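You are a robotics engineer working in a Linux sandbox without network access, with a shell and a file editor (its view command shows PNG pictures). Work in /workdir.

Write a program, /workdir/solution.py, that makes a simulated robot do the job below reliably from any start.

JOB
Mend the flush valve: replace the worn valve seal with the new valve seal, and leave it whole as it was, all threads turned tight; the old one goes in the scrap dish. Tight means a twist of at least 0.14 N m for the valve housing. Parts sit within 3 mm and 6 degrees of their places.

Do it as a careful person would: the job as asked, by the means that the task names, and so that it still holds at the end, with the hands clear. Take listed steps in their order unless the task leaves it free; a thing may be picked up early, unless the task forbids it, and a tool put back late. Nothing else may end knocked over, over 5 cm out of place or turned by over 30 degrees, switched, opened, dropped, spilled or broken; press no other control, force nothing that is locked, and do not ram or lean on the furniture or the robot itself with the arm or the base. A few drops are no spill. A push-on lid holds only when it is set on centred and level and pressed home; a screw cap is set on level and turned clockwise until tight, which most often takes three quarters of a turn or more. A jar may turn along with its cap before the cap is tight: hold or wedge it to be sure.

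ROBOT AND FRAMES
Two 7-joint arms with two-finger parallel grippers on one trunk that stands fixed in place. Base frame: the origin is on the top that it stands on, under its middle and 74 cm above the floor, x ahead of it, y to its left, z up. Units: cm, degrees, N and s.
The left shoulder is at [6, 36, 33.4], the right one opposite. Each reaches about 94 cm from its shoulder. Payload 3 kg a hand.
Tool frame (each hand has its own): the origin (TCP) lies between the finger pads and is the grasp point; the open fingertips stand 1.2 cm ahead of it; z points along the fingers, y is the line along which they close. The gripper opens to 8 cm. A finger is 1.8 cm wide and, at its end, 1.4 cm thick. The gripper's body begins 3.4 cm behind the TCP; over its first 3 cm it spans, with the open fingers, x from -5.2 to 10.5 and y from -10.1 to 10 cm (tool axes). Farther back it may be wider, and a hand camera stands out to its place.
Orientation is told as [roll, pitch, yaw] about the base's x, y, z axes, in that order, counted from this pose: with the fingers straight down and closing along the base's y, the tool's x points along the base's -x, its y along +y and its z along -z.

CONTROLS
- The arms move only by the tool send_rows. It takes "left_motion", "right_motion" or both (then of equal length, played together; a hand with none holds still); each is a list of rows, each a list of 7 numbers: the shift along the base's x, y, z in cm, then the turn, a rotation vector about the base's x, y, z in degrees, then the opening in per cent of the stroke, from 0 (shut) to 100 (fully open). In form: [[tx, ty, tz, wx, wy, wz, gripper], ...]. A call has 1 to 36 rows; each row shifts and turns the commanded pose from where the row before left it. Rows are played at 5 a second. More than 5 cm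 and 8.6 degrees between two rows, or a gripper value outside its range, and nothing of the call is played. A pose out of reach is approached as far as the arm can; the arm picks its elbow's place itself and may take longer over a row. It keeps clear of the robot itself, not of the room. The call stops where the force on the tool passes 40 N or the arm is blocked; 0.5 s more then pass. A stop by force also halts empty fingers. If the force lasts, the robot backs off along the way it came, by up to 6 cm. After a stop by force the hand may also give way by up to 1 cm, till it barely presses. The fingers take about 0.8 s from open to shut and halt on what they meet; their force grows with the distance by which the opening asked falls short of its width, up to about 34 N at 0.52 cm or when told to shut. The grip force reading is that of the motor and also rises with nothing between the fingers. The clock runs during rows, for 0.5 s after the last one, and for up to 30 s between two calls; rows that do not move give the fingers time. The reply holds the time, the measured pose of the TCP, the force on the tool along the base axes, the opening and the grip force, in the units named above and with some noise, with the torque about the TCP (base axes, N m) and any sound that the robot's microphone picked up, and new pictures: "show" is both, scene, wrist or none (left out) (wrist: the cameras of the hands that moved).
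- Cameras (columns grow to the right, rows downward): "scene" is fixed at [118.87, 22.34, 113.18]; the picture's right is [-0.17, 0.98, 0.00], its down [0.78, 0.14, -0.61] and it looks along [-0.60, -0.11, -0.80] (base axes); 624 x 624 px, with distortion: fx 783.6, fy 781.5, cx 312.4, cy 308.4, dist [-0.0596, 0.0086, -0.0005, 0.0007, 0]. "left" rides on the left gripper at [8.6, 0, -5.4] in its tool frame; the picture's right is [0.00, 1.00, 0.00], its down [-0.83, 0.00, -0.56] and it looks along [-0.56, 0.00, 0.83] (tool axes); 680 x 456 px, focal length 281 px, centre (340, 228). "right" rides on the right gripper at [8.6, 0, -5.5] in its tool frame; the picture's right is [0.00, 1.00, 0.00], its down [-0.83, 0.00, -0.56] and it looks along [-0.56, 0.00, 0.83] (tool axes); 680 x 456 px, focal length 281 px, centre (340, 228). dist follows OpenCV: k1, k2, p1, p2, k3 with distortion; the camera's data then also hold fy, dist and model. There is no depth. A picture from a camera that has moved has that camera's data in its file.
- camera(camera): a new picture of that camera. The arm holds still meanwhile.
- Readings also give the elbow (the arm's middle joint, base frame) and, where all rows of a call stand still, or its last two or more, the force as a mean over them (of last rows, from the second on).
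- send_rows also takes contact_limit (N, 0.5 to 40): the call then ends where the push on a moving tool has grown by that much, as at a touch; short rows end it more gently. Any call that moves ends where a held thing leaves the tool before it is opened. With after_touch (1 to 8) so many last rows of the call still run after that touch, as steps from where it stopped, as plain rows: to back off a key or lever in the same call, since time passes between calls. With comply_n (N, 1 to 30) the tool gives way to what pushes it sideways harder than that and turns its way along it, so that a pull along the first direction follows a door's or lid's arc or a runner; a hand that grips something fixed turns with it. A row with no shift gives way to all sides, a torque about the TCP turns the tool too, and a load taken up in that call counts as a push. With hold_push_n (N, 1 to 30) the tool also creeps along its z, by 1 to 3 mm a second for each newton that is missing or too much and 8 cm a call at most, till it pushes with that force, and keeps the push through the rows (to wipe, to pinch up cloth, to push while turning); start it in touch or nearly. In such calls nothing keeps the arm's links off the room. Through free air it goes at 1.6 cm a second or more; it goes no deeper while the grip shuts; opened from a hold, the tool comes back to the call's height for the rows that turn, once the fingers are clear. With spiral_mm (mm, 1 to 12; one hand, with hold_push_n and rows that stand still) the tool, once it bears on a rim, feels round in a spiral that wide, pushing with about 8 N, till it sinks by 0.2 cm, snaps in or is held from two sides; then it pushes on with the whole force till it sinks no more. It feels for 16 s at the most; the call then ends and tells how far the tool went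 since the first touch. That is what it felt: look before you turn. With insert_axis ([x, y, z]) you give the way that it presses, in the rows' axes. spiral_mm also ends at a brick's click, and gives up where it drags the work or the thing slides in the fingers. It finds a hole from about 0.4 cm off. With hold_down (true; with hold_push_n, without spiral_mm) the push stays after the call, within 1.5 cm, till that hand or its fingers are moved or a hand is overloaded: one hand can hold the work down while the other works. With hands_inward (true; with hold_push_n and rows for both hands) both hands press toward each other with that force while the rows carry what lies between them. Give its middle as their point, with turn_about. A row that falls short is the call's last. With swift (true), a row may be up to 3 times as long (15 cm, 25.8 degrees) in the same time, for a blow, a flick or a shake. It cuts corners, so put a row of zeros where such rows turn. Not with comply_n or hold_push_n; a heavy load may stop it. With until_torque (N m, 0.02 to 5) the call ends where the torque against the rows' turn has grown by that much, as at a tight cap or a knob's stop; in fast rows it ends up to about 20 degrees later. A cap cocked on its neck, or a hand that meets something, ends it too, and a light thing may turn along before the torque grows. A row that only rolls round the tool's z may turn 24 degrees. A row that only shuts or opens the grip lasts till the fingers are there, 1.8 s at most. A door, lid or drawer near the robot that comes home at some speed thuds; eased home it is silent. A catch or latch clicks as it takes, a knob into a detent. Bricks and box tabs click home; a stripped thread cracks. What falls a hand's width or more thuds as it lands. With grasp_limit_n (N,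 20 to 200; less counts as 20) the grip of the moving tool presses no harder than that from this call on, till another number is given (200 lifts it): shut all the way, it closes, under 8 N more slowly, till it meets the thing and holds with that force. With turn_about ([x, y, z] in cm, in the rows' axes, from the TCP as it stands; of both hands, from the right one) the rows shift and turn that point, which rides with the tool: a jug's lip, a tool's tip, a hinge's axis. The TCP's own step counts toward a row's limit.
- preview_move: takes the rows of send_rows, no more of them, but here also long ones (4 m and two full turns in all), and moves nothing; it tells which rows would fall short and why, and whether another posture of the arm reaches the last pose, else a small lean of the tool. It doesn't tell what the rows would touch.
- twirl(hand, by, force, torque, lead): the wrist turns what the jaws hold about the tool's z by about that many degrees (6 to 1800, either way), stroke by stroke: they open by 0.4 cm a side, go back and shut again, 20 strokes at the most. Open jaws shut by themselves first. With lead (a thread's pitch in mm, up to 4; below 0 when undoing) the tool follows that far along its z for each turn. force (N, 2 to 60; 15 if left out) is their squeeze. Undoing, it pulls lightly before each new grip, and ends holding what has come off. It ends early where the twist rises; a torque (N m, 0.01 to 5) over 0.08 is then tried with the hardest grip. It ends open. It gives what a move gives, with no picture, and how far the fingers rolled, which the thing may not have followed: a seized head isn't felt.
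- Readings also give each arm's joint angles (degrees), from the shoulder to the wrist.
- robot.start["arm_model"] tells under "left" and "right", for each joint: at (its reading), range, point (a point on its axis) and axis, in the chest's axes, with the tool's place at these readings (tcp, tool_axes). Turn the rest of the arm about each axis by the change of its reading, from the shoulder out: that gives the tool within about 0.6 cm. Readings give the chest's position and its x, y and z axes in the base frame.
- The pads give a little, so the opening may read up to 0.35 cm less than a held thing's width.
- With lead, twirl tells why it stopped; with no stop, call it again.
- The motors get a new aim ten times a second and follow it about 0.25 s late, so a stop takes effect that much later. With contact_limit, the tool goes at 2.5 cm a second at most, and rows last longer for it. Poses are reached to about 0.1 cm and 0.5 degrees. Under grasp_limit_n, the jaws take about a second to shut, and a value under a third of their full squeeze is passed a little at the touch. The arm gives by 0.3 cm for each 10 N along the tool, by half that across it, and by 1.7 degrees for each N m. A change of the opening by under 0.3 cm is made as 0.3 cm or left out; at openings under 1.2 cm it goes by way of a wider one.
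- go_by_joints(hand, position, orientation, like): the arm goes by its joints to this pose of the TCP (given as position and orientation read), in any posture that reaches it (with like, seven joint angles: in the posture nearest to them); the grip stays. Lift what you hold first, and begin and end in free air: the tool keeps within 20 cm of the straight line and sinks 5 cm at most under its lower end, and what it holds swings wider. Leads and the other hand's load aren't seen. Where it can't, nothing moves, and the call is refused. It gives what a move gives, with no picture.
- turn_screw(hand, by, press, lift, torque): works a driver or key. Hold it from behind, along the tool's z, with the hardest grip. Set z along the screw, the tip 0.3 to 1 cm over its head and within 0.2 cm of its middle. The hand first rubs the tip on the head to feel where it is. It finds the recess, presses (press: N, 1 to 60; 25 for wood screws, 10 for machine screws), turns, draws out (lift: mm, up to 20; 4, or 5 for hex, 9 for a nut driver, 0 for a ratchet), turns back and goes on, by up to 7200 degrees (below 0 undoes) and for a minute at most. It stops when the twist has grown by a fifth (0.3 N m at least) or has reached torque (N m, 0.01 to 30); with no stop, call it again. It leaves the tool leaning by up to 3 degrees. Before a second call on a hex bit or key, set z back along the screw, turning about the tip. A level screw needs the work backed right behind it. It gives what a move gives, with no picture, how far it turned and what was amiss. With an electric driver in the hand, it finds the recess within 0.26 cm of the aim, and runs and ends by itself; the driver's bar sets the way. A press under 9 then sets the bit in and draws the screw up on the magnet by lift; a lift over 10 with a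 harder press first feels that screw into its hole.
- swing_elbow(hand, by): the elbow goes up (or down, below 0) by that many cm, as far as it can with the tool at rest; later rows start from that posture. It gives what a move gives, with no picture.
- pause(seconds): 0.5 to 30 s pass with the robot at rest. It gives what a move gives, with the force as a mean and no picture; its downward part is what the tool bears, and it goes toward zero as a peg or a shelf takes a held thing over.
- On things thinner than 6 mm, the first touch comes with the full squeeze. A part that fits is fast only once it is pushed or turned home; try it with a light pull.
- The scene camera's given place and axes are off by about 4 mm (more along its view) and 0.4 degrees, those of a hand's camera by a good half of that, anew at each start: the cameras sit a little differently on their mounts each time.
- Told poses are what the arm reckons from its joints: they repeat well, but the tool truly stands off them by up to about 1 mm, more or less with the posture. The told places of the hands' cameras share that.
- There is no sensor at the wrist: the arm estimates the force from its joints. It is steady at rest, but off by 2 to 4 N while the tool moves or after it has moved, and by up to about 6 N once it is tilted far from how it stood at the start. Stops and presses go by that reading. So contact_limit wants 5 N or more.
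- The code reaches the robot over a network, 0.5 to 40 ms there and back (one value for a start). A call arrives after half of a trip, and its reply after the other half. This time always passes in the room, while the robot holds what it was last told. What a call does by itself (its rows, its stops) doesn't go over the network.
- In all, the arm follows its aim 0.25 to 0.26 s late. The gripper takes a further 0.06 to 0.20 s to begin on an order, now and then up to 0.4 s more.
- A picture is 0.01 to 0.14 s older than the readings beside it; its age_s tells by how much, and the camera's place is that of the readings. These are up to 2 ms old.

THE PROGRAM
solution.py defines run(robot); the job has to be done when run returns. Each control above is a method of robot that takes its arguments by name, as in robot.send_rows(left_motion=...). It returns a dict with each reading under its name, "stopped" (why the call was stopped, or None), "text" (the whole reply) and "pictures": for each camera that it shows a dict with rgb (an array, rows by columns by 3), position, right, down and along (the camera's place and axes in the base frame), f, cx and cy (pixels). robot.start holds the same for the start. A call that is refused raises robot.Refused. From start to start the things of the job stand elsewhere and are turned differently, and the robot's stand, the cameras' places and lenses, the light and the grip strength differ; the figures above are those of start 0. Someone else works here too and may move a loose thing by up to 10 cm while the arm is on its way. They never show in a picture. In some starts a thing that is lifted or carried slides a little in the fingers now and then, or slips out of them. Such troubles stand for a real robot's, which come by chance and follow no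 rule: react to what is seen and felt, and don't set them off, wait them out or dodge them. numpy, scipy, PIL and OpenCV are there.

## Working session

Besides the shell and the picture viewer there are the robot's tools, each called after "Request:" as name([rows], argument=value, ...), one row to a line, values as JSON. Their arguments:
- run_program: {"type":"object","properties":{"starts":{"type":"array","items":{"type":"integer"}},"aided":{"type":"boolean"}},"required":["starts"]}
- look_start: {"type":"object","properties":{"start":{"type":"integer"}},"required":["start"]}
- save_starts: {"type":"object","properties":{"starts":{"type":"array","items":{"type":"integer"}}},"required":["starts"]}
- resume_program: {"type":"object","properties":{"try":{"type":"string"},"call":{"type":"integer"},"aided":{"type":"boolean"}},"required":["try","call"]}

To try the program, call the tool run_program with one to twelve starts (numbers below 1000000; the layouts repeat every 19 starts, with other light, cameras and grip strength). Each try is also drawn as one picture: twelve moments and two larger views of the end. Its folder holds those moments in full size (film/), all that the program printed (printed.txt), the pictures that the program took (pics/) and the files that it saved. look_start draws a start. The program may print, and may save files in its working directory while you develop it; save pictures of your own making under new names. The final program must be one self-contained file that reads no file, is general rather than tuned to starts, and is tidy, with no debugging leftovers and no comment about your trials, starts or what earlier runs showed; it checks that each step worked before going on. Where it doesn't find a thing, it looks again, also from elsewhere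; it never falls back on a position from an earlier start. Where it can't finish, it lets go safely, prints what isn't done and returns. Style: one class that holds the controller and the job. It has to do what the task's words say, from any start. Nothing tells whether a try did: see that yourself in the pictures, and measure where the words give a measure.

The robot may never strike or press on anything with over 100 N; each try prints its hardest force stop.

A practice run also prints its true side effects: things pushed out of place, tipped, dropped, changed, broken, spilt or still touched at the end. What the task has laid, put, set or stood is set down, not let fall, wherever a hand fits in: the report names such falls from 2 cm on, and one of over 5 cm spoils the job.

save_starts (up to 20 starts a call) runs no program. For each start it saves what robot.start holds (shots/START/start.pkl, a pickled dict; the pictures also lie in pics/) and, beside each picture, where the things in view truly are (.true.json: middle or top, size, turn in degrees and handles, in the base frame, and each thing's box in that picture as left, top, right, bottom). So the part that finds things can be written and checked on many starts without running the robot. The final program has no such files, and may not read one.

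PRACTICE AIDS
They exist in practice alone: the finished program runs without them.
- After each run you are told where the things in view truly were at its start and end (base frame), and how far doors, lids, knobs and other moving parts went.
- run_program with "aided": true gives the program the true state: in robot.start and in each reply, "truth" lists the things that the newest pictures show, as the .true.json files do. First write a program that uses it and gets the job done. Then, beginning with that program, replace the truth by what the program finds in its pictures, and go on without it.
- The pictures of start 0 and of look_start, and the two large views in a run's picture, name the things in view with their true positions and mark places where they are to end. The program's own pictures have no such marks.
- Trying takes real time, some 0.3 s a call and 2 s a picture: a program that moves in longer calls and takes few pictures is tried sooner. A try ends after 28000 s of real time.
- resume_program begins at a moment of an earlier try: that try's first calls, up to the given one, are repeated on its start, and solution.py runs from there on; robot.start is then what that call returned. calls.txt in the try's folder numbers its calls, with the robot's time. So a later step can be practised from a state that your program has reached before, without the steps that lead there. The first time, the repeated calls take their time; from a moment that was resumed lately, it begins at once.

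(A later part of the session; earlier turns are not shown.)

```bash
cd /workdir; cat src/d_motion.py src/f_plan.py src/g_hand.py
```

```text
    # ------------------------------------------------------------------ moving

    def note(self, hand, reply):
        """Take in a reply; tells why the call was stopped, if it was."""
        self.reading.update(reply)
        self.heard += "".join(reply["text"].split("heard:")[1:])
        if reply["stopped"]:
            self.aim[hand] = self.pose(hand)
        for side, load in self.loads.items():
            gone = side == hand and "left the tool" in (reply["stopped"] or "")
            if load and self.opening[side] == 0 and (gone or self.width(side) < load["width"] / 2):
                self.lose(side, load["name"])
        return reply["stopped"]

    def lose(self, hand, name):
        """Note that a thing is no longer at the hand, and break off the step."""
        self.things[name] = make_pose(at_height(self.pose(hand)[:3, 3], 0), np.eye(3))
        self.stack.pop(name, None)
        self.loads[hand] = None
        self.lost.append((hand, name))
        raise RuntimeError(f"the {hand} hand has lost the {name}")

    def rows(self, hand, poses):
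        """The rows that lead a hand from its aim through poses, as an argument of a control."""
        rows = [[*(pose[:3, 3] - aim[:3, 3]), *turn_between(aim, pose), self.opening[hand]]
                for aim, pose in zip([self.aim[hand], *poses], poses)]
        return {hand + "_motion": np.round(rows, 4).tolist()}

    def send(self, hand, poses, **options):
        """Lead the hand through poses, one a row. Tells why it stopped, if it did."""
        for begin in range(0, len(poses), 36):
            part = poses[begin:begin + 36]
            reply = self.robot.send_rows(**self.rows(hand, part), **options)
            self.aim[hand] = part[-1]
            if self.note(hand, reply):
                return reply["stopped"]
        return None

    def glide(self, hand, poses, **options):
        """Follow poses through free air."""
        stopped = self.send(hand, np.concatenate([poses, poses[-1:]]), **options)
        self.aim[hand] = self.pose(hand)
        self.idle_force[hand] = self.reading[hand + "_force"][2]
        if stopped:
            raise RuntimeError(f"the {hand} hand was stopped on its way: {stopped}")

    def move(self, hand, pose, step=4.0):
        self.glide(hand, line(self.aim[hand], pose, step))

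    def creep(self, hand, pose):
        """Move where things are close, and give up at a touch."""
        self.glide(hand, line(self.aim[hand], pose, 0.45), contact_limit=8)

    def feel(self, hand, pose, limit, step=0.15):
        """Move slowly until the push grows by the limit; tells whether it did."""
        stopped = self.send(hand, line(self.aim[hand], pose, step), contact_limit=limit)
        if stopped and "force" not in stopped:
            raise RuntimeError(f"the {hand} hand was stopped at its work: {stopped}")
        return bool(stopped)

    def nudge(self, hand, rise, step=0.25):
        """Shift the aim up or down while in touch, and let the hand come to rest."""
        goal = shifted(self.aim[hand], UP * rise)
        stopped = self.send(hand, np.concatenate([line(self.aim[hand], goal, step), [goal] * 2]))
        if stopped:
            raise RuntimeError(f"the {hand} hand was stopped at its work: {stopped}")

    def push(self, hand):
        return self.reading[hand + "_force"][2] - self.idle_force[hand]

    def bear(self, hand, force):
        """Press down with this force; with none, ease off whatever the hand pushes or pulls."""
        for _ in range(3):
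            if abs(force - self.push(hand)) < 2.5:
                break
            self.nudge(hand, (self.push(hand) - force) / STIFFNESS)

    def jaws(self, hand, width):
        self.opening[hand] = min(100.0, width / 0.08)
        self.send(hand, self.aim[hand][None].repeat(2, 0))

    def gets_to(self, option):
        """Try to bring a hand to the start of a planned path, in a posture that can follow it."""
        hand, goal = option["hand"], option["path"][0]
        for attempt in range(3):
            route = self.route(option) if attempt != 1 else None
            if route is not None:
                self.glide(hand, route)
            elif not self.change_posture(option):
                break
            if mismatch(self.pose(hand), goal) < 2 and self.fitness(option, self.joints(hand)[None])[0] > -1:
                if "fall short" not in self.robot.preview_move(**self.rows(hand, option["path"]))["text"]:
                    return True
                break
        self.shunned.append((hand, goal))
        return False

    def handiest(self, options):
        """The first option that needs no change of posture, or else the first of all."""
        return first(option for option in options[:16] if self.route(option) is not None) or first(options)

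    def travel(self, options):
        """Take the handiest of these options that the hand gets to, and tell which it is."""
        for _ in range(min(len(options), 5)):
            option = self.handiest(options)
            if self.gets_to(option):
                return option
            options = [other for other in options if other is not option]
        raise RuntimeError("the hand does not get to its work")

    def fitness(self, option, joints):
        """What there is to spare when the option's path is begun from these postures."""
        paths = np.repeat(option["path"][None], len(joints), 0)
        _, margins = self.rate(option["hand"], joints, paths, option["other"], **option["conditions"])
        return margins.min(1) - min(option["margin"] - 1.0, 0.0)

    def route(self, option):
        """The shortest safe rows to the start of a planned path, if there are any."""
        hand, start, goal = option["hand"], self.aim[option["hand"]], option["path"][0]
        routes = []
        for height, long_way in itertools.product((0, 26, 34, 42, 50), (False, True)):
            risen, above = (lifted_to(pose, max(pose[2, 3], height)) for pose in (start, goal))
            across = sweep(self.arms[hand]["points"][0], risen, above, long_way)
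            routes.append(np.concatenate([line(start, across[0]), across[1:], line(across[-1], goal)]))
        other = self.standing(OTHER[hand])
        joints = np.tile(self.joints(hand), (len(routes), 1))
        trace, margins = self.rate(hand, joints, padded(routes), other)
        ends = np.minimum(self.margin(hand, joints[0], other), margins[:, -1])
        spare = margins.min(1) - np.clip(ends - 0.5, -3, 0)
        safe = np.minimum(spare, self.fitness(option, trace[:, -1]))
        merits = np.minimum(safe, 2) - np.array([len(route) for route in routes]) / 20
        return routes[np.argmax(np.where(safe >= 0, merits, -np.inf))] if safe.max() >= 0 else None

    def clear_reach(self, hand, begins, ends, needed, lowest):
        """Which share of each straight way by the joints is safe, from its beginning on."""
        ways = np.linspace(begins, ends, 25, axis=1)[:, 1:]
        tools = self.tool_at(hand, ways)
        safe = self.margin(hand, ways, self.standing(OTHER[hand])) >= needed
        safe &= (tools[..., 2, 3] >= lowest) & (tools[..., 2, 2] < 0.3)
        if self.loads[hand]:
            safe &= (tools @ self.loads[hand]["grip"])[..., 2, 2] > self.loads[hand]["upright"]
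        return np.logical_and.accumulate(safe, 1).mean(1)

    def swing(self, hand, ends, needed, lowest):
        """Postures that lead safely from one end to the other, by two random trees that meet."""
        trees = [[[end]] for end in ends]
        for turn in range(30):
            growing, facing = trees[turn % 2], trees[1 - turn % 2][-30:]
            goals = [way[-1] for way in facing] + list(self.dice.normal(ends.mean(0), 15 + 2 * turn, (30, 7)))
            tips = np.array([way[-1] for way in growing])
            nearest = np.linalg.norm(tips[:, None] - goals, axis=2).argmin(0)
            shares = self.clear_reach(hand, tips[nearest], goals, needed, lowest)
            ways = [growing[i] + rest[::-1] for i, rest, share in zip(nearest, facing, shares) if share == 1]
            if ways:
                way = min(ways, key=lambda way: np.abs(np.diff(way, axis=0)).max(1).sum())
                return way[::-1] if turn % 2 else way
            growing += [growing[i] + [tips[i] + (share - 0.08) * (goal - tips[i])]
                        for i, goal, share in zip(nearest, goals, shares) if share > 0.15]
        return []

    def change_posture(self, option):
        """Rise, go by the joints to above the start of a path and come down; tells if it set out."""
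        hand, goal = option["hand"], option["path"][0]
        rises = np.array([[lifted_to(pose, z) for z in np.linspace(pose[2, 3], 58, 12)]
                          for pose in (self.aim[hand], goal)])
        joints = np.array([self.joints(hand), option["trace"][0]])
        trace, margins = self.rate(hand, joints, rises, self.standing(OTHER[hand]))
        fine = np.minimum.accumulate(margins, 1) >= np.minimum(margins[:, :1] - 0.5, 0)
        ends = (0, 1), np.where(fine, np.minimum(margins, 3) - abs(rises[..., 2, 3] - 46) / 15, -99).argmax(1)
        way = self.swing(hand, trace[ends], min(margins[ends].min() - 0.3, 1.5),
                         min(rises[ends][:, 2, 3].min() - 2, 22))
        if not way:
            return False
        self.move(hand, rises[ends][0])
        for begin, end in zip(way, way[1:]):
            for posture in np.linspace(begin, end, int(np.abs(end - begin)[:6].max() / 60) + 2)[1:]:
                pose = self.tool_at(hand, posture)
                try:
                    reply = self.robot.go_by_joints(hand=hand, position=pose[:3, 3].tolist(),
                                                    orientation=roll_pitch_yaw(pose), like=posture.tolist())
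                except self.robot.Refused:
                    return True
                if self.note(hand, reply):
                    raise RuntimeError(f"the {hand} arm was stopped on its way: {reply['stopped']}")
                self.aim[hand] = self.pose(hand)
        self.move(hand, goal)
        return True

    def goes_to(self, hand, poses):
        """Try to go to whichever of these poses suits the arm best."""
        options = sorted(self.options(hand, poses[:, None], self.standing(OTHER[hand])), key=self.effort)
        return any(map(self.gets_to, options[:4]))

    def effort(self, option):
        return np.abs(option["trace"][0] - self.joints(option["hand"])).max() / 60 - option["merit"]

    def rest(self, hand):
        """Take a hand to where it waits; the other one goes first if it stands in the way."""
        def retires(side):
            spot = on_side(side, REST)
            return np.linalg.norm(self.pose(side)[:3, 3] - spot) < 2 or self.goes_to(side, hand_pose(spot, AZIMUTHS))

        if not (retires(hand) or retires(OTHER[hand]) and retires(hand)):
            raise RuntimeError(f"the {hand} hand does not get out of the way")
        self.resting[hand] = self.standing(hand)

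    # ------------------------------------------------------------------ choosing how and where

    def place(self, name):
        return self.things[name][:3, 3]

    def either_hand(self, paths, hands=HANDS, **conditions):
        """Options for these paths while the other hand waits, the easiest first."""
        options = [option for hand in hands
                   for option in self.options(hand, paths, self.resting[OTHER[hand]], **conditions)]
        return sorted(options, key=self.effort)

    def grip_kind(self, name):
        if self.tilts.get(name) == 90:
            return "lying " + name
        return "base" if name == "valve" and "housing" not in self.stack else name

    def grip_options(self, name, pose, lean=0.0, hands=HANDS):
        """Ways to grip a thing that stands in this pose, numbered by their turn about it."""
        on_rod = pose[2, 3] > 2
        turns = (0, 180) if self.tilts.get(name) == 90 else AZIMUTHS
        grips = grip_pose(self.grip_kind(name), pose[:3, 3], np.add(yaw_of(pose), turns), lean)
        paths = [down_to(grip, 18 - pose[2, 3] if on_rod else 12) for grip in grips]
        under = "valve" if on_rod else "dish" if name == "worn seal" else "tray"
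        return self.either_hand(paths, hands, skip=(name, under))

    def lift_option(self, name):
        """A way to lift a loose part, with the hand leaning no more than it must."""
        options = [(self.effort(option) + abs(lean) / 10, option) for lean in (0, 20, 35, 48, -20)
                   for option in self.grip_options(name, self.things[name], lean)[:1]]
        return min(options, key=lambda item: item[0])[1] if options else None

    def carry_option(self, name, target, leans=(0,), keep_yaw=False):
        """The way to grip a loose thing so that the same hand can stand it at the target."""
        starts = []
        for lean in leans:
            ends = {(end["hand"], end["number"] * keep_yaw): end
                    for end in self.grip_options(name, target, lean)[::-1]}
            for start in self.grip_options(name, self.things[name], lean):
                if end := ends.get((start["hand"], start["number"] * keep_yaw)):
                    cost = self.effort(start) - end["merit"] + lean / 25
                    starts.append((cost, dict(start, margin=min(start["margin"], end["margin"]))))
        return min(starts, key=lambda item: item[0])[1] if starts else None

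    def goal_of(self, part):
        """Where a part is to end."""
        if part == "worn seal":
            return shifted(self.things["dish"], UP * TRAY_FLOOR)
        return shifted(self.things["valve"], UP * SEATS[part])

    def onward_option(self, part):
        return self.carry_option(part, self.goal_of(part), (0, 20, 40) if part == "worn seal" else (0,))

    def twist_options(self, place):
        """Ways to come down on the housing and turn it by a stroke, anticlockwise."""
        grips = grip_pose("valve", at_height(place, 0), AZIMUTHS)
        paths = [np.concatenate([down_to(grip, 16), line(grip, turned(grip, STROKE), turn_step=24)])
                 for grip in grips]
        return self.either_hand(paths, skip=("valve",))

    def partner_paths(self, part, place, azimuth):
        """How the pulling hand may come down on a part, given the azimuth of the holding hand."""
        turns, lean = ((-40, -20, 0, 20, 40), 0) if part == "button" else ((160, 180, 200), 45)
        return [down_to(grip_pose(part, at_height(place, SEATS[part]), azimuth + turn, lean), 21 - SEATS[part])
                for turn in turns]

    def pairing(self, part, place):
        """The best options for one hand to hold the valve at a place while the other pulls a part."""
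        close = dict(skip=("valve",), close_work=True)
        paths = [polyline(*holder_poses(place, azimuth, 7), holder_poses(place, azimuth, 12.9)[2])
                 for azimuth in AZIMUTHS]
        pairs = []
        for hand in HANDS:
            for hold in self.options(hand, paths, **close):
                partner = self.partner_paths(part, place, AZIMUTHS[hold["number"]])
                for pull in self.options(OTHER[hand], partner, self.balls(hand, hold["trace"][::2]), **close):
                    pairs.append((dict(hold, other=self.balls(pull["hand"], pull["trace"])), pull))
        return max(pairs, key=lambda pair: pair[0]["merit"] + pair[1]["merit"], default=())

    def elbow_room(self, place):
        """The least margin of the work that is still to be done on a valve at this place."""
        pairs = [self.pairing(part, place) for part in ("button", "worn seal") if part in self.stack]
        twists = self.twist_options(place)
        if not (all(pairs) and twists):
            return -1.0
        return min([max(twist["margin"] for twist in twists)] + [o["margin"] for pair in pairs for o in pair])

    def free_spots(self, name, near, wanted, hands=HANDS):
        """Bare places for a thing within reach of these hands, the roomiest and nearest first."""
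        cells = np.argwhere(self.inland > 8)
        spots = np.pad(cells * MAP_CELL, ((0, 0), (0, 1))) + MAP_CORNER
        room = self.room(spots, skip=(name,))
        for hand in hands:
            room[abs(np.linalg.norm((spots - self.arms[hand]["points"][0])[:, :2], axis=1) - 53) > 28] = 0
        merits = np.minimum(room, wanted) - 0.15 * np.linalg.norm(spots - at_height(near, 0), axis=1)
        chosen = []
        for i in np.argsort(-merits):
            if room[i] > THING_POSTS[name][0][0] + 3 and all(np.linalg.norm(spots[i] - s) > 4 for s in chosen):
                chosen.append(spots[i])
        return make_pose(np.reshape(chosen, (-1, 3)), np.eye(3))

    # ------------------------------------------------------------------ handling

    def hover(self, name, plan):
        """Bring a hand over a thing by a plan, which is made anew while the thing is found moved."""
        for _ in range(8):
            option = plan()
            if option is None:
                break
            self.rest(OTHER[option["hand"]])
            if self.gets_to(option) and self.look(option["hand"], name) < 1.2:
                return option
        raise RuntimeError(f"no hand gets to work at the {name}")

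    def expect(self, hand, kind):
        """See by the opening that the fingers are shut on a thing of this kind."""
        if kind == "button" and self.width(hand) < 1:
            self.lose(hand, kind)
        if abs(self.width(hand) - GRIPS[kind][1]) > (0.65 if "seal" in kind else 0.4):
            raise RuntimeError(f"the {hand} hand has missed the {kind}")

    def close_on(self, hand, kind):
        self.jaws(hand, 0)
        self.expect(hand, kind)

    def come_close(self, option, name, kind, seat=0.0):
        """Bring the open hand down to just over a thing, or over a part that sits that high on it."""
        hand, (_, width, height) = option["hand"], GRIPS[kind]
        self.jaws(hand, width + 2.2)
        over = max(self.place(name)[2] + seat + height, ROD_TIP * (name == "valve")) + 3
        self.move(hand, lifted_to(grip_pose(kind, self.place(name), *stance(option["path"][0])), over), 2)

    def grasp(self, option, name, kind, seat=0.0):
        """Come down on a thing, or on a part that sits that high on it, and grip it."""
        hand, width = option["hand"], GRIPS[kind][1]
        self.come_close(option, name, kind, seat)
        self.confirm(hand, name)
        goal = grip_pose(kind, self.place(name) + UP * seat, *stance(option["path"][0]))
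        self.move(hand, lifted_to(goal, self.aim[hand][2, 3] - 1), 1)
        self.creep(hand, shifted(goal, UP * 0.6))
        self.feel(hand, goal, 7, 0.2)
        self.jaws(hand, 0)
        for _ in range(3):
            if self.width(hand) > width + 0.55:  # the fingertips have caught what it sits on
                self.jaws(hand, width + 2.2)
                self.nudge(hand, 0.15)
                self.jaws(hand, 0)
        self.expect(hand, kind)

    def take(self, hand, name, pose):
        """Note that the hand has a thing, which stands in this pose, between its fingers."""
        upright = -1 if name in self.tilts else 0.93 if name == "valve" else 0.7  # the least cosine of its tilt
        self.loads[hand] = dict(name=name, grip=np.linalg.inv(self.pose(hand)) @ pose, upright=upright,
                                width=self.width(hand), seen=None, slide=np.zeros(3))
        if name not in ("valve", "worn seal"):
            self.learn_load(self.snap(hand))

    def pick(self, name, plan):
        """Lift a loose thing; tells with which hand."""
        option = self.hover(name, plan)
        hand = option["hand"]
        self.grasp(option, name, self.grip_kind(name))
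        self.take(hand, name, self.things[name])
        seen = self.pose(hand) @ self.loads[hand]["grip"]
        rolled = (seen - self.things[name])[:3, 3]
        if np.linalg.norm(rolled) > 0.3:  # it has rolled off the middle of the pads as they shut
            self.let_go(hand)
            self.move(hand, shifted(self.aim[hand], rolled), 0.3)
            self.close_on(hand, self.grip_kind(name))
            self.take(hand, name, seen)
        del self.things[name]
        self.move(hand, shifted(self.aim[hand], UP * 12), 2)
        return hand

    def fetch(self, part, plan):
        """Have a part in a hand; one that lies where the plan finds no way is first moved."""
        if not self.carrying(part) and plan() is None:
            self.park(self.pick(part, lambda: self.lift_option(part)))
        return self.carrying(part) or self.pick(part, plan)

    def carrying(self, name):
        return next((hand for hand in HANDS if self.loads[hand] and self.loads[hand]["name"] == name), None)

    def put_options(self, hand, target, turns=AZIMUTHS, lift=12, skip=()):
        """Ways for the hand to bring what it carries down to the target, turned by any of these."""
        to_tool = np.linalg.inv(self.loads[hand]["grip"])
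        paths = [down_to(turned(target, turn) @ to_tool, lift) for turn in turns]
        return self.either_hand(paths, (hand,), skip=skip)

    def tool_over(self, hand, foot):
        """The hand's pose that has its load upright on this place, turned as it is now."""
        grip = self.loads[hand]["grip"]
        return make_pose(foot, spin(UP, yaw_of(self.aim[hand] @ grip))) @ np.linalg.inv(grip)

    def let_go(self, hand):
        self.bear(hand, 0)
        self.jaws(hand, max(self.width(hand), GRIPS[self.loads[hand]["name"]][1]) + 1.6)
        self.loads[hand] = None
        self.aim[hand] = self.pose(hand)

    def set_down(self, hand, foot):
        """Stand what the hand carries on the place below it, and see that it stands."""
        load = self.loads[hand]
        self.check_load(self.snap(hand))
        goal = self.tool_over(hand, foot)
        self.move(hand, shifted(goal, UP * 3), 2)
        if not (self.feel(hand, shifted(goal, UP), 8, 0.45) or self.feel(hand, shifted(goal, -2 * UP), 5)):
            raise RuntimeError(f"nothing bears the {load['name']}")
        self.things[load["name"]] = make_pose(foot, spin(UP, yaw_of(self.pose(hand) @ load["grip"])))
        self.let_go(hand)
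        self.move(hand, shifted(self.aim[hand], UP * 12), 2)
        self.look(hand, load["name"])

    def park(self, hand):
        """Stand what the hand carries where it is least in the way of what is still to do."""
        name, valve = self.loads[hand]["name"], self.place("valve")
        needed = min(self.elbow_room(valve), 2) - 0.5
        spots = [(self.effort(options[0]) + rank / 20, target, options)
                 for rank, target in enumerate(self.free_spots(name, valve, 13, (hand,))[:70])
                 if (options := self.put_options(hand, target, AZIMUTHS[::2]))]
        rated = []
        for _, target, options in sorted(spots, key=lambda spot: spot[0]):
            self.things[name] = target
            onward = self.onward_option(name)
            spare = min(self.elbow_room(valve), needed) - (3 * max(0.6 - onward["margin"], 0) if onward else 20)
            spare -= 20 * ("seal" in self.things and self.lift_option("seal") is None)
            del self.things[name]
            rated.append((spare, target, options))
            if spare >= needed:
                break
        if not rated:
            raise RuntimeError(f"there is no place for the {name}")
        _, target, options = max(rated, key=lambda spot: spot[0])
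        self.travel(options)
        self.set_down(hand, target[:3, 3])

    def hand_over(self, giver):
        """Pass an upside-down part to the other hand, which takes it by its top; tells how it then sits."""
        taker, load = OTHER[giver], self.loads[giver]
        part = load["grip"] @ tipped(load["name"], 180)
        grips = grip_pose(load["name"], np.zeros(3), yaw_of(np.linalg.inv(part)[:, 1:]) + np.array([0, 180]))
        back, rolls = make_pose(-9 * UP, np.eye(3)), make_pose(0 * UP, spin(UP, (45, -45)))
        meetings = hand_pose(box((38, 52), (-12, 12), (36,))[:, None, None], AZIMUTHS[::2, None], 90) @ rolls
        self.rest(taker)
        for give in self.either_hand([polyline(pose, pose @ back) for pose in meetings.reshape(-1, 4, 4)], (giver,)):
            paths = [polyline(pose @ back, pose) for pose in give["path"][0] @ part @ grips]
            takes = self.options(taker, paths, self.balls(giver, give["trace"]), close_work=True)
            if takes and self.gets_to(give):
                self.jaws(taker, GRIPS[load["name"]][1] + 2.2)
                grip = grips[self.travel(takes)["number"]]
                self.creep(taker, self.pose(giver) @ part @ grip)
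                self.close_on(taker, load["name"])
                self.let_go(giver)
                self.loads[taker] = dict(load, grip=np.linalg.inv(grip), seen=None)
                return taker
        raise RuntimeError(f"the hands cannot meet to turn the {load['name']} over")

    def set_right(self, part):
        """Stand a part that has fallen over on its foot again."""
        def top_first():
            return first(option for option in self.grip_options(part, self.things[part]) if option["number"] == 0)

        if self.tilts[part] == 90:
            hand = self.fetch(part, top_first)
            _, along, lean = LYING[part]
            self.loads[hand].update(grip=np.linalg.inv(hand_pose(UP * along, 0, lean)), seen=None)
            del self.tilts[part]
        else:
            giver = self.fetch(part, lambda: self.lift_option(part))
            hand = self.hand_over(giver)
            del self.tilts[part]
            self.move(giver, shifted(self.aim[giver], -9 * self.aim[giver][:3, 2]), 1.5)
        self.put_aside(part)
        self.lost.append((hand, part))

    def withdraw(self, hand):
        """Take a hand up and out from between the things, letting go of all but its load."""
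        self.aim[hand] = self.pose(hand)
        azimuth, lean = stance(self.aim[hand])
        away = self.things.get("valve", np.eye(4))[:3, 3] - self.aim[hand][:3, 3]
        if not self.loads[hand] and self.opening[hand] == 0:
            self.bear(hand, 0)
            self.jaws(hand, 8 if lean < 70 and np.hypot(*away[:2]) < 3 else self.width(hand) + 1.6)
        if lean > 70 and self.aim[hand][2, 3] < 16:
            back = max(12 - away @ heading(azimuth), 0)
            self.move(hand, shifted(self.aim[hand], -heading(azimuth) * back), 1.5)
        foot = self.aim[hand] @ (self.loads[hand]["grip"] if self.loads[hand] else np.eye(4))
        if foot[2, 3] < 17:
            self.move(hand, shifted(self.aim[hand], UP * (19 - foot[2, 3])), 1.5)
```

```bash
cd /workdir; cat src/e_see.py; cat tmp/t21.py; cat tmp/sims.sh; cat tmp/build.sh; cat dev/d1.py
```

```text
    # ------------------------------------------------------------------ seeing

    def snap(self, hand):
        """A view from the hand's camera, with a mask of what its fingers hide."""
        reply = self.robot.camera(camera=hand)
        self.note(hand, reply)
        picture, tool = reply["pictures"][hand], self.pose(hand)
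        told = make_pose(picture["position"], np.transpose([picture[k] for k in ("right", "down", "along")]))
        on_hand = np.linalg.inv(tool) @ told
        view = dict(hand=hand, tool=tool, on_hand=on_hand, camera=tool @ self.mounts[hand] @ on_hand,
                    f=picture["f"], centre=np.array([picture["cx"], picture["cy"]]),
                    rgb=picture["rgb"], tint=tints(picture["rgb"]),
                    hidden=np.zeros(picture["rgb"].shape[:2], np.uint8))
        for corners in finger_solids(self.width(hand)):
            cover(view["hidden"], view, placed(tool, corners))
        view["hidden"] = cv2.dilate(view["hidden"], np.ones((3, 3), np.uint8))
        return view

    def calibrate(self, hand, views):
        """Find how the camera truly sits from its finger pads, which stay dark in every view."""
        grey = np.max([view["rgb"].mean(2) for view in views], 0)
        bench = dict(views[0], camera=views[0]["on_hand"], hidden=0 * views[0]["hidden"])
        pads, half = finger_solids(self.width(hand))[:2], self.width(hand) / 2 + 0.2
        dark = lookup(grey, project(bench, np.mean(pads, 1))).mean()
        bench["pad"] = np.clip((dark + 70 - grey) / 50, 0, 1)
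        solids = [(None, box((-1, 1), (-half, half), (-0.6, 1.3)))] + [("pad", pad) for pad in pads]
        freedoms = np.vstack([np.eye(6)[:3], np.append(np.zeros(3), bench["camera"][:3, 2])])
        pose = fit([bench], solids, np.eye(4), freedoms, 0.4)
        if clearness([bench], solids, pose) > 0.5:
            self.mounts[hand] = np.linalg.inv(pose)
        for view in views:
            view["camera"] = view["tool"] @ self.mounts[hand] @ view["on_hand"]

    def chart(self, views):
        """Map the table: space is free wherever a camera has seen bare wood through it."""
        cells = np.moveaxis(np.indices(MAP_SHAPE), 0, -1) * MAP_CELL + MAP_CORNER
        clear = np.zeros(MAP_SHAPE, bool)
        for view in views:
            wood = ndimage.distance_transform_edt(cv2.medianBlur(likeness(view, "wood"), 5) > 0.5)
            depth = (cells - view["camera"][:3, 3]) @ view["camera"][:3, 2]
            clear |= lookup(wood, project(view, cells)) * depth / view["f"] > 0.7
        patches, _ = ndimage.label(clear[..., 0])
        bare = clear[..., 0] & (np.bincount(patches.ravel())[patches] > 40)
        table = np.zeros(bare.shape, np.uint8)
        cv2.fillConvexPoly(table, cv2.convexHull(cv2.findNonZero(bare.astype(np.uint8))), 1)
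        self.inland = ndimage.distance_transform_edt(np.pad(table, 1))[1:-1, 1:-1] * MAP_CELL
        standing = ~clear[..., 0] & (self.inland > MAP_CELL)
        known = [(*pose[:2, 3], 8.5) for pose in self.things.values()]
        for x, y, radius in known + [(x, y, radius + 2.5) for x, y, radius, _ in TRUNK_POSTS]:
            standing &= np.hypot(cells[..., 0, 0] - x, cells[..., 0, 1] - y) > radius
        solid = ~clear & ndimage.binary_opening(standing)[..., None] & (cells[..., 2] < TALLEST)
        solid = ndimage.binary_propagation(solid & (cells[..., 2] == 0), np.ones((3, 3, 3)), solid)
        solid = np.logical_or.accumulate(solid[..., ::-1], 2)[..., ::-1]
        self.free_space = ndimage.distance_transform_edt(~solid) * MAP_CELL

    def solids(self, name):
        """The model of a thing; that of the valve has the parts that now show on it."""
        if name in self.tilts:
            pose = tipped(name, self.tilts[name])
            return [(colour or "pale", placed(pose, corners)) for colour, corners in SOLIDS[name]]
        if name != "valve":
            return SOLIDS[name]
        shown = [part for part in SEATS if part in self.stack
                 and ("housing" not in self.stack or part in ("button", "housing", "base"))]
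        return [(None if part == "worn seal" else colour, corners + UP * self.stack[part])
                for part in shown for colour, corners in SOLIDS[part]]

    def spot(self, views, name, around, radius):
        """Note where the views show a thing near a place; tells how clearly they do, if at all."""
        solids = self.solids(name)
        guess = make_pose(at_height(around, 0), self.things.get(name, np.eye(4))[:3, :3])
        pose, score = search(views, solids, guess, radius)
        others = [other[:2, 3] for key, other in self.things.items() if key not in (name, "tray")]
        taken = "seal" not in name and any(np.linalg.norm(pose[:2, 3] - other) < 3 for other in others)
        if score < 0.45 or taken:
            return 0.0
        if "seal" in name:
            ring = pose[:3, 3] + 3.6 * heading(AZIMUTHS)
            if max(lookup(likeness(view, "wood"), project(view, ring)).mean() for view in views) < 0.4:
                pose = fit(views, solids, shifted(pose, UP * TRAY_FLOOR), ON_TABLE[:2])
                score = clearness(views[-1:], solids, pose) if len(views) == 1 else score
                if name == "seal":
                    self.things["tray"] = pose
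        if name in self.things and self.tilts.get(name) != 90:  # a round outline does not tell the turn
            change = wrapped(yaw_of(pose) - yaw_of(self.things[name]), 180) * (name == "valve")
            pose = make_pose(pose[:3, 3], turned(self.things[name], change)[:3, :3])
        self.things[name] = pose
        return score

    def spot_fallen(self, views, name, around, radius):
        """The same for a thing that may have fallen over, which is noted too."""
        def spot_at(tilt):
            self.tilts = {part: old for part, old in {**self.tilts, name: tilt}.items() if old}
            return self.spot(views, name, around, radius)

        return spot_at(max(TILTS[name], key=spot_at) if name in TILTS else 0)

    def without_load(self, view):
        """The view with what the hand carries masked out."""
        load, hidden = self.loads[view["hand"]], view["hidden"].copy()
        for _, corners in self.solids(load["name"]) if load else ():
            cover(hidden, view, placed(view["tool"] @ load["grip"], corners * 1.1))
        return dict(view, hidden=hidden)

    def look(self, hand, name):
        """Look at a thing, and at the load on the way; tells how far it is from where it was."""
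        before = self.things[name]
        view = self.snap(hand)
        if self.loads[hand]:
            self.check_load(view)
        views = [self.without_load(view)]
        if not (self.spot(views, name, before[:3, 3], 2) or self.spot(views, name, before[:3, 3], 14)):
            self.lost.append((hand, name))
            raise RuntimeError(f"the {name} is not where it was")
        return np.linalg.norm((self.things[name] - before)[:2, 3])

    def confirm(self, hand, name):
        if self.look(hand, name) > 1.2:
            raise RuntimeError(f"the {name} has moved")

    def hunt(self, hand, name):
        """Look for a thing from high up, from more and more places."""
        around, views = self.place(name), []
        self.rest(OTHER[hand])
        for offset in ((0, 0), (15, 0), (0, 15), (0, -15), (-12, 0)):
            poses = [hand_pose(at_height(around[:2] + offset, z), AZIMUTHS, 34) for z in (34, 44)]
            if self.goes_to(hand, np.concatenate(poses)):
                views.append(self.without_load(self.snap(hand)))
                if self.spot_fallen(views, name, around, 15 + 8 * len(views)):
                    return
        raise RuntimeError(f"the {name} is nowhere to be seen")

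    def examine(self, part):
        """See from close by how a part rests that has fallen, and how the button is turned."""
        option = self.hover(part, lambda: self.lift_option(part))
        self.come_close(option, part, self.grip_kind(part))
        view = self.snap(option["hand"])
        self.spot_fallen([view], part, self.place(part), 3)
        if part == "button" and part not in self.tilts:
            seen = markings(view, self.things[part])
            agreement = [(np.roll(self.markings, turn, 1) * seen).sum() for turn in range(360)]
            self.things[part] = turned(self.things[part], np.argmax(agreement))
            if max(agreement) < 0.35 * (self.markings ** 2).sum():
                self.tilts[part] = 180
        self.withdraw(option["hand"])

    def shows(self, hand, part):
        """Whether a part is to be seen where it should be on the valve."""
        view = self.snap(hand)
        colour, corners = first(solid for solid in SOLIDS[part] if solid[0])
        inner = (corners + corners.mean(0)) / 2 + UP * self.stack[part]
        return lookup(likeness(view, colour), project(view, placed(self.things["valve"], inner))).mean() > 0.25

    def held_solids(self, load):
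        if load["name"] == "button" and "button" not in self.tilts:
            return [("plain", body((1.69, 1.9)))]
        squash = min(load["width"] / 4.25, 1) if load["name"] == "seal" else 1
        return [(colour, corners * (1, squash, 1)) for colour, corners in self.solids(load["name"])]

    def learn_load(self, view):
        """See how a thing sits in the fingers while it still stands level at a known height."""
        load = self.loads[view["hand"]]
        solids, pose = self.held_solids(load), view["tool"] @ load["grip"]
        start = turned(pose, stance(view["tool"])[0] - yaw_of(pose))
        level = fit([view], solids, start, ON_TABLE[:2], 0.6)
        load["grip"] = np.linalg.inv(view["tool"]) @ make_pose(level[:3, 3], pose[:3, :3])
        load["seen"] = np.linalg.inv(view["tool"]) @ fit([view], solids, level, IN_HAND, 0.2)

    def check_load(self, view):
        """Follow how far a carried thing has slid in the fingers."""
        load = self.loads[view["hand"]]
        if load["seen"] is not None:
            pose = fit([view], self.held_solids(load), view["tool"] @ load["seen"], IN_HAND, 0.8)
            slide = np.clip((np.linalg.inv(view["tool"]) @ pose - load["seen"])[:3, 3], -0.8, 0.8)
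            load["grip"], load["slide"] = shifted(load["grip"], slide - load["slide"]), slide

    def valve_follows(self, hand, rise):
        """Raise the hand a little with what it grips; tells whether the valve's base comes along."""
        self.nudge(hand, rise)
        view, base = self.without_load(self.snap(hand)), self.things["valve"]
        scores = [clearness([view], SOLIDS["base"], fit([view], SOLIDS["base"], pose, ON_TABLE, 0.3))
                  for pose in (base, shifted(base, UP * rise))]
        return scores[1] > scores[0]
exec(open('tmp/t18.py').read().split("if __name__=='__main__':\n  for d in sorted(glob.glob('runs/03[")[0])
import time
j=ValveJob.__new__(ValveJob); j.__dict__.update(pickle.load(open('runs/049_start62/full_11.pkl','rb')))
v=P('048_start62',679); p,s=search([v],j.solids('valve'),j.things['valve'],14); print(p[:3,3],yaw_of(p),s,'049:',j.place('valve'),yaw_of(j.things['valve']),'home',j.home[:3,3],yaw_of(j.home))
cam=v['camera']; print('cam az/lean',np.degrees(np.arctan2(cam[1,0],cam[0,0]))+90, np.degrees(np.arccos(-cam[2,2])))
print({k:t[:2,3] for k,t in j.things.items()})
for lean in LEANS:
    ends=j.grip_options('valve',j.home,lean)
    print(lean,[(o['hand'][0],int(o['number'])*15,round(float(o['margin']),1),round(float(o['merit']),1)) for o in ends])
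    for o in ends:
        h=o['hand']; j.loads[h]=dict(name='valve',grip=np.linalg.inv(o['path'][-1])@j.home,upright=.93)
        th=j.things.pop('valve'); r=j.put_options(h,j.home,(0,)); r2=j.put_options(h,j.home,(-8,8,-16,16)); j.things['valve']=th; j.loads[h]=None
        if not r: print('    no put',h,o['number']*15,len(r2))
#!/bin/bash
cd /workdir; export OMP_NUM_THREADS=1 OPENBLAS_NUM_THREADS=1
(python3 tmp/sim.py ${1:-0 1 2 3 4 5 6 7 8} > tmp/s1.txt 2>&1 &  python3 tmp/sim.py ${2:-9 10 11 12 13 14 15 16 17 18} > tmp/s2.txt 2>&1; wait); cat tmp/s1.txt tmp/s2.txt | grep -v "posture  .*\] $" | uniq | cut -c1-160 | awk '/^   down/{printf "%s;", $0; next} {print}' | sed 's/  */ /g; s/ lean 0//g; s/down //g'
#!/bin/bash
cd /workdir; cat src/[a-y]_*.py ${@:-src/z_run.py} > solution.py; python -m py_compile solution.py && wc -l solution.py

import pickle, time, glob, traceback
np.set_printoptions(precision=2,suppress=True,linewidth=200)
_log=open('log.txt','w'); _print=print
def print(*a): _print(*a,file=_log,flush=True)
TRUE={"valve":"valve base","seal":"new valve seal","worn seal":"worn valve seal","plunger":"valve plunger","housing":"valve housing","button":"flush button","dish":"scrap dish"}
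class Proxy:
    def __init__(s,robot): s.r=robot; s.start=robot.start; s.Refused=robot.Refused; s.n=0; s.truth={}; s.upd(robot.start)
    def upd(s,r):
        for t in (r.get('truth') or []):
            if t['name'] not in s.truth or 'foot_top_z' in t: s.truth[t['name']]=t
    def __getattr__(s,k):
        def f(**a):
            try: r=getattr(s.r,k)(**a)
            except s.Refused as e: print('  REFUSED',k,str(e)[:200]); raise
            s.n+=1; s.upd(r)
            if k=='preview_move':
                if 'short' in r['text']: print('  PREVIEW',r['text'][:300])
            elif k!='camera':
                h='left' if 'left_motion' in a or a.get('hand')=='left' else 'right'
                ex=' '.join(l for l in r['text'].split('\n') if not l.startswith(("left_","right_","chest","clock","left joints","right joints","stops so","head pan")))
                o={x:(np.round(y).astype(int).tolist() if x=='like' else y) for x,y in a.items() if not x.endswith(('motion','position','orientation','hand'))}
                print(f"   .{s.n} {r['clock']:.0f}s {h[0]} {len(a.get(h+'_motion',[]))} {o or ''} p{r[h+'_position']} o{r[h+'_orientation']} f{r[h+'_force']} tz{r[h+'_ft_torque'][2]} w{r[h+'_gripper_width']} {ex[:260]}")
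            return r
        return f
class Dev(ValveJob):
    def tr(s,name):
        t=s.robot.truth.get(TRUE.get(name))
        if not t or 'foot_top_z' not in t: return None
        return np.array([*t['centre'][:2],t['foot_top_z'][0]]),t['yaw'],t['tilt']
    def snap(s,hand):
        v=super().snap(hand)
        pickle.dump(dict({k:x for k,x in v.items() if k!='tint'},truth=dict(s.robot.truth),things=dict(s.things),stack=dict(s.stack),loads=pickle.loads(pickle.dumps(s.loads)),width=s.width(hand)),open(f'v{s.robot.n:03d}.pkl','wb'))
        return v
    def spot(s,views,name,around,radius):
        ok=super().spot(views,name,around,radius)
        t=s.tr(name)
        if ok: print(f'  spot#{s.robot.n}',name,radius,s.place(name),round(yaw_of(s.things[name]),1),*(('err',s.place(name)-t[0],'yaw',t[1],'tilt',t[2]) if t else ()))
        else: print(f'  spot#{s.robot.n}',name,radius,'NOT FOUND',t)
        return ok
    def showload(s,view,tag):
        l=s.loads[view['hand']]; p=view['tool']@l['grip']; t=s.tr(l['name'])
        print(f'  {tag}#{s.robot.n}',l['name'],p[:3,3],'up',p[:2,2],*(('err',p[:3,3]-t[0],'yaw',round(yaw_of(p)),t[1],'tilt',t[2]) if t else ()))
    def learn_load(s,view): super().learn_load(view); s.showload(view,'learn')
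    def check_load(s,view): super().check_load(view); s.showload(view,'check')
    def stroke(s,h,d,p,r):
        a=super().stroke(h,d,p,r); print('  stroke',d,p,'along',round(a,1),'screwed',round(s.screwed),'housing',s.tr('housing')); return a
    def change_posture(s,o):
        print('  POSTURE',o['hand'],s.joints(o['hand']),'->',np.round(o['trace'][0])); r=super().change_posture(o); print("  ->",s.joints(o["hand"]),r); return r
    def key(s,r): return (r['clock'],*r['left_joint angles'],*r['right_joint angles'])
    def save(s,k,tag=''):
        s.step=k
        pickle.dump((s.key(s.reading),k,s.robot.n,s.robot.truth,{a:b for a,b in s.__dict__.items() if a not in('robot','reading')}),open(f'state_{k}{tag}.pkl','wb'))
        if not tag: pickle.dump(dict(s.__dict__,robot=None,reading={a:b for a,b in s.reading.items() if a!='pictures'}),open(f'full_{k}.pkl','wb'))
    def recover(s):
        if hasattr(s,'step'): s.save(s.step,f'_r{s.robot.n}')
        pickle.dump(dict(s.__dict__,robot=None,reading={a:b for a,b in s.reading.items() if a!='pictures'}),open(f'full_r{s.robot.n}.pkl','wb')); super().recover()
def run(robot):
    p=Proxy(robot); first=0
    if robot.start['clock']>0:
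        j=Dev.__new__(Dev); j.robot=p; j.reading=dict(robot.start); best=None
        for f in sorted(glob.glob('/workdir/runs/*/state_*.pkl'))[::-1]:
            d=pickle.load(open(f,'rb')); e=np.abs(np.subtract(d[0],j.key(robot.start)))[1:].max()+.1*abs(d[0][0]-robot.start['clock'])
            if best is None or e<best[0]: best=(e,f,d)
        print('resume',best[:2]); _,first,p.n,p.truth,state=best[2]; j.lost=[]; j.shunned=[]; j.tilts={}; j.markings=None; j.dice=np.random.default_rng(0); j.__dict__.update(state)
        if '_r' in best[1].split('/')[-1] and 'main' not in globals(): any(j.attempt(j.recover) for _ in range(3))
    else: j=Dev(p)
    if 'main' in globals(): return main(j)
    for k,(title,step) in enumerate(j.steps()):
        if k<first: continue
        j.save(k); print('STEP',k,title,'call',p.n,'t',j.reading['clock'])
        try: ok=j.carry_out(step)
        except Exception:
            print(traceback.format_exc()); _print(traceback.format_exc()[-300:]); ok=False
        if not ok: _print('FAILED',title); print('FAILED',title); break
    for c in ('scene','left','right'): p.camera(camera=c)
    print('END',*[(n,*j.tr(n)) for n in TRUE if j.tr(n)])
```

```bash
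cd /workdir; cat runs/048_start62/printed.txt; tail -30 runs/048_start62/calls.txt | cut -c1-200; sed -n 1,81p src/a_xmodels.py; cat tmp/sim.py; cat tmp/ed.py
```

```text
Setback: the worn seal is not where it was
Setback: the hand does not get to its work
Setback: the hand does not get to its work
Setback: the hand does not get to its work
Setback: the hand does not get to its work
Setback: the hand does not get to its work
Setback: the hand does not get to its work
Setback: the hand does not get to its work
Setback: the hand does not get to its work
Not done: stand the valve back in its place; take the hands clear.
605 896.5 s camera
606 898.5 s send_rows
607 899.6 s send_rows
608 900.5 s send_rows
609 903.0 s send_rows
610 904.1 s send_rows
611 921.8 s send_rows
612 926.5 s send_rows
613 927.6 s send_rows
614 928.7 s send_rows
615 930.2 s send_rows
616 930.2 s camera
617 930.4 s camera
618 938.8 s send_rows
619 941.7 s send_rows
620 941.7 s preview_move
621 945.0 s send_rows
622 945.1 s preview_move
623 945.1 s camera
624 946.3 s send_rows
625 947.8 s send_rows
626 947.9 s camera
627 949.1 s send_rows
628 951.8 s send_rows
629 953.1 s send_rows
630 955.0 s send_rows
631 957.1 s send_rows
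632 958.8 s send_rows
633 962.1 s send_rows
634 962.1 s preview_move


# Colours as tints: their middle and how far they spread.
COLOURS = {"wood": ((0.0, 0.0, -0.2), (0.07, 0.09, 1.5)),
           "blue": ((-0.55, -0.66, -0.8), (0.33, 0.3, 1.5)),
           "red": ((0.95, -0.16, -0.5), (0.52, 0.35, 1.5)),
           "yellow": ((0.05, 0.85, -0.1), (0.3, 0.5, 1.5)),
           "brown": ((0.12, 0.07, -0.85), (0.11, 0.22, 0.8)),
           "pale": ((-0.18, -0.33, 0.0), (0.16, 0.18, 0.9)),
           "slate": ((-0.22, -0.37, -0.9), (0.17, 0.2, 0.8)),
           "black": ((-0.19, -0.33, -1.3), (0.22, 0.28, 0.9))}
OUTLINE_POINTS = 90
# The things as convex solids, top first, each with its foot at the origin.
SOLIDS = {"button": [("pale", body((2.08, 0), (2.08, 1.7), (1.9, 1.9)))],
          "housing": [("blue", body((2.8, -0.1), (2.8, 9.5), (2.1, 10.2)))],
          "plunger": [(None, body((0.9, 3), (0.9, 6.4))), ("yellow", body((2.17, 0.55), (2.17, 2.95))),
                      (None, body((2.05, 0), (2.05, 0.5)))],
          "seal": [("red", body((2.22, 0), (2.22, 0.45), (1.92, 1.4)))],
          "worn seal": [("brown", body((2.22, 0), (2.22, 0.45), (1.92, 1.4)))],
          "base": [(None, body((0.4, 3.4), (0.4, 13.8))), (None, body((3.1, 1.1), (3.1, 2.2), (2.5, 3.4))),
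                   ("slate", body((1.66, 0.3), (1.66, 1.05), stretch=(4.1, 2.5)))],
          "dish": [("black", body((1.5, 0), (1.5, 2.2), stretch=(3.85, 3.85)))]}
# Heights of the parts' feet in the whole valve, top part first, and of the tip of its rod.
SEATS = {"button": 12.4, "housing": 2.2, "plunger": 4.8, "worn seal": 3.4, "seal": 3.4, "base": 0.0}
ROD_TIP = 13.8
TRAY_FLOOR = 0.4
THREAD = 720.0  # degrees from where the housing catches to where it is tight
STROKE = 96.0
# How things are held: height of the grip over the foot, their width, and their own height.
GRIPS = {"button": (1.45, 4.1, 1.9), "housing": (9.2, 5.55, 10.2), "plunger": (6.1, 1.75, 6.4),
         "seal": (1.38, 4.0, 1.4), "worn seal": (1.5, 4.0, 1.4),
         "valve": (11.6, 5.55, 14.3), "base": (12.6, 0.75, 13.8), "lying button": (2.3, 4.1, 4.2),
         "lying housing": (3.1, 5.55, 5.6), "lying plunger": (2.4, 1.75, 4.4)}
# The tilts at which a part that has fallen can be told from its outline.
TILTS = {"button": (0, 90), "housing": (0, 90, 180), "plunger": (0, 90), "seal": (0, 180)}
# Parts on their side: the height of their axis, how far from their foot they are gripped,
# and how far the hand leans to stand them up.
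LYING = {"button": (2.08, 0.95, 48), "housing": (2.8, 7.0, 90), "plunger": (2.15, 5.4, 80)}
LEANS = (0, 15, 30, 45, 60)  # those at which the whole valve may be gripped
ON_TABLE = np.eye(6)[[0, 1, 5]]
IN_HAND = np.eye(6)[:3]


def grip_pose(name, foot, azimuth, lean=0.0):
    """Where the hand grips a thing that stands at this place."""
    short = 0.3 * np.sin(np.radians(lean))
    return hand_pose(foot + UP * GRIPS[name][0] - short * heading(azimuth), azimuth, lean)


def tipped(part, tilt):
    """The pose of a part that lies on its side (90) or on its head (180), seen from its place."""
    foot = (-LYING[part][1], 0, LYING[part][0]) if tilt == 90 else UP * GRIPS[part][2]
    return make_pose(foot, spin(SIDEWAYS, tilt))


def markings(view, pose):
    """The light and dark on top of a standing button, ring by ring and degree by degree."""
    rings = UP * GRIPS["button"][2] + np.arange(0.6, 1.4, 0.1)[:, None, None] * heading(np.arange(360))
    light = lookup(view["tint"][..., 2], project(view, placed(pose, rings)))
    return ndimage.gaussian_filter1d(light, 3, mode="wrap") - ndimage.uniform_filter1d(light, 90, mode="wrap")


def holder_poses(place, azimuth, height):
    """A level hand that holds the valve at this height: above and behind it, behind it, and on it."""
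    behind = at_height(place, height) - 12 * heading(azimuth)
    points = at_height(behind, 22), behind, at_height(place, height) - 0.4 * heading(azimuth)
    return hand_pose(np.array(points), azimuth, 90)


def down_to(pose, height):
    """The path straight down to a pose from this far above it."""
    return polyline(shifted(pose, UP * height), pose)


def yaw_of(pose):
    return np.degrees(np.arctan2(pose[1, 0], pose[0, 0]))


def turned(pose, degrees):
    """The pose turned about the upright through its own origin."""
    return make_pose(pose[:3, 3], spin(UP, degrees) @ pose[:3, :3])
# offline planning simulator: kinematics only
exec(open('tmp/p5.py').read().split("if __name__")[0])
import traceback
class Refused(Exception): pass
markings=lambda v,p: None
class Fake:
    Refused=Refused
    def __init__(s,j): s.j=j; s.start=j.robot.start
    def preview_move(s,**a): return dict(text='')
    def go_by_joints(s,hand,position,orientation,like):
        s.j.setq(hand,np.array(like)); s.j.nj+=1; return dict(stopped=None,text='')
class Sim(ValveJob):
    nj=0; nrows=0; worst=9
    def setq(s,h,q): s.reading[h+'_joint angles']=q
    def pose(s,h): return s.tool_at(h,s.joints(h))
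    def width(s,h): return 0.5
    def send(s,h,poses,**o):
        tr,miss=s.follow(h,s.joints(h)[None],np.asarray(poses)[None]); s.setq(h,tr[0,-1]); s.aim[h]=poses[-1]; s.nrows+=len(poses)
        if miss.max()>1: print('   miss',h,round(miss.max(),1))
        lim=s.arms[h]['limits']
        if (tr<lim[:,0]).any() or (tr>lim[:,1]).any(): print('   LIMIT',h,np.round(tr[0,-1]))
    def feel(s,h,pose,limit,step=.15): s.send(h,line(s.aim[h],pose,1)); return True
    def look(s,h,n): return 0
    def snap(s,h): return None
    def learn_load(s,v): pass
    def check_load(s,v): pass
    def bear(s,h,f): pass
    def shows(s,h,p): return True
    def start_seal(s,h): s.near_tip(h); s.leave_on(h,12.6)
    def push(s,h): return 0
    def press_seal(s,o,z,f): return max(super().press_seal(o,z,f),3.4)
    def expect(s,h,k): pass
    def valve_follows(s,h,r): return 'button' in (s.loads[h] or {}).get('name','')
    def stroke(s,h,d,p,r):
        s.send(h,line(s.aim[h],turned(s.aim[h],d),turn_step=r)); s.screwed-=d
        if s.screwed>THREAD+5: s.things['valve']=turned(s.things['valve'],-15); return -15
        return 0
    def sink(s,h,z,l,step=0):
        z=max(z,SEATS[s.loads[h]['name']]); return super().sink(h,z,l)
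    def change_posture(s,o):
        q=s.joints(o['hand']).copy(); r=super().change_posture(o); print('   posture',(s.loads[o['hand']] or {}).get('name',''),o['hand'],np.round(q).astype(int),np.round(o['trace'][0]).astype(int),'FAILED' if (q==s.joints(o['hand'])).all() else ''); return r
    def set_down(s,h,foot): print('   down',s.loads[h]['name'],h,foot[:2].round(),'lean',round(stance(s.aim[h])[1])); super().set_down(h,foot)
def sim(i,shift=None):
    j=make(i); j.__class__=Sim; j.robot=Fake(j)
    if shift is not None: j.things['valve']=shifted(j.things['valve'],shift)
    j.home=j.things['valve']
    for h in HANDS: j.aim[h]=j.pose(h); j.resting[h]=j.standing(h)
    t=time.time(); print('START',i,j.place('valve')[:2].round(1),round(j.elbow_room(j.place('valve')),1))
    for title,step in j.steps()[1:]:
        if not j.carry_out(step): print('FAILED',title); break
    print('  done',round(time.time()-t),'s rows',j.nrows,'joint moves',j.nj,flush=True); return j
if __name__=='__main__':
    for i in map(int,sys.argv[1:] or range(19)): sim(i)
def rep(p,a,b,n=1):
    p='/workdir/'+(p if '/' in p else 'src/'+p+'.py'); s=open(p).read()
    assert s.count(a)>=1,('missing',p,a[:60])
    assert n!=1 or s.count(a)==1,('twice',p,a[:60])
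    open(p,'w').write(s.replace(a,b))
def redo(p,name,b):
    """replace a whole function/method"""
    import re
    p='/workdir/'+(p if '/' in p else 'src/'+p+'.py'); s=open(p).read()
    m=re.search(r'^( *)def '+name+r'\(.*?(?=^\1?(?:def |class |# -----)|^[A-Z_]+ = |\Z)',s,re.S|re.M); assert m,name
    ind=m.group(1); start=m.start()
    lines=s[start:].split('\n'); k=1
    while k<len(lines) and (not lines[k].strip() or lines[k].startswith(ind+' ')): k+=1
    while not lines[k-1].strip(): k-=1
    new=s[:start]+(b.strip('\n')+'\n' if b.strip() else '')+'\n'.join(lines[k+(0 if b.strip() else 1):])
    open(p,'w').write(new)
```

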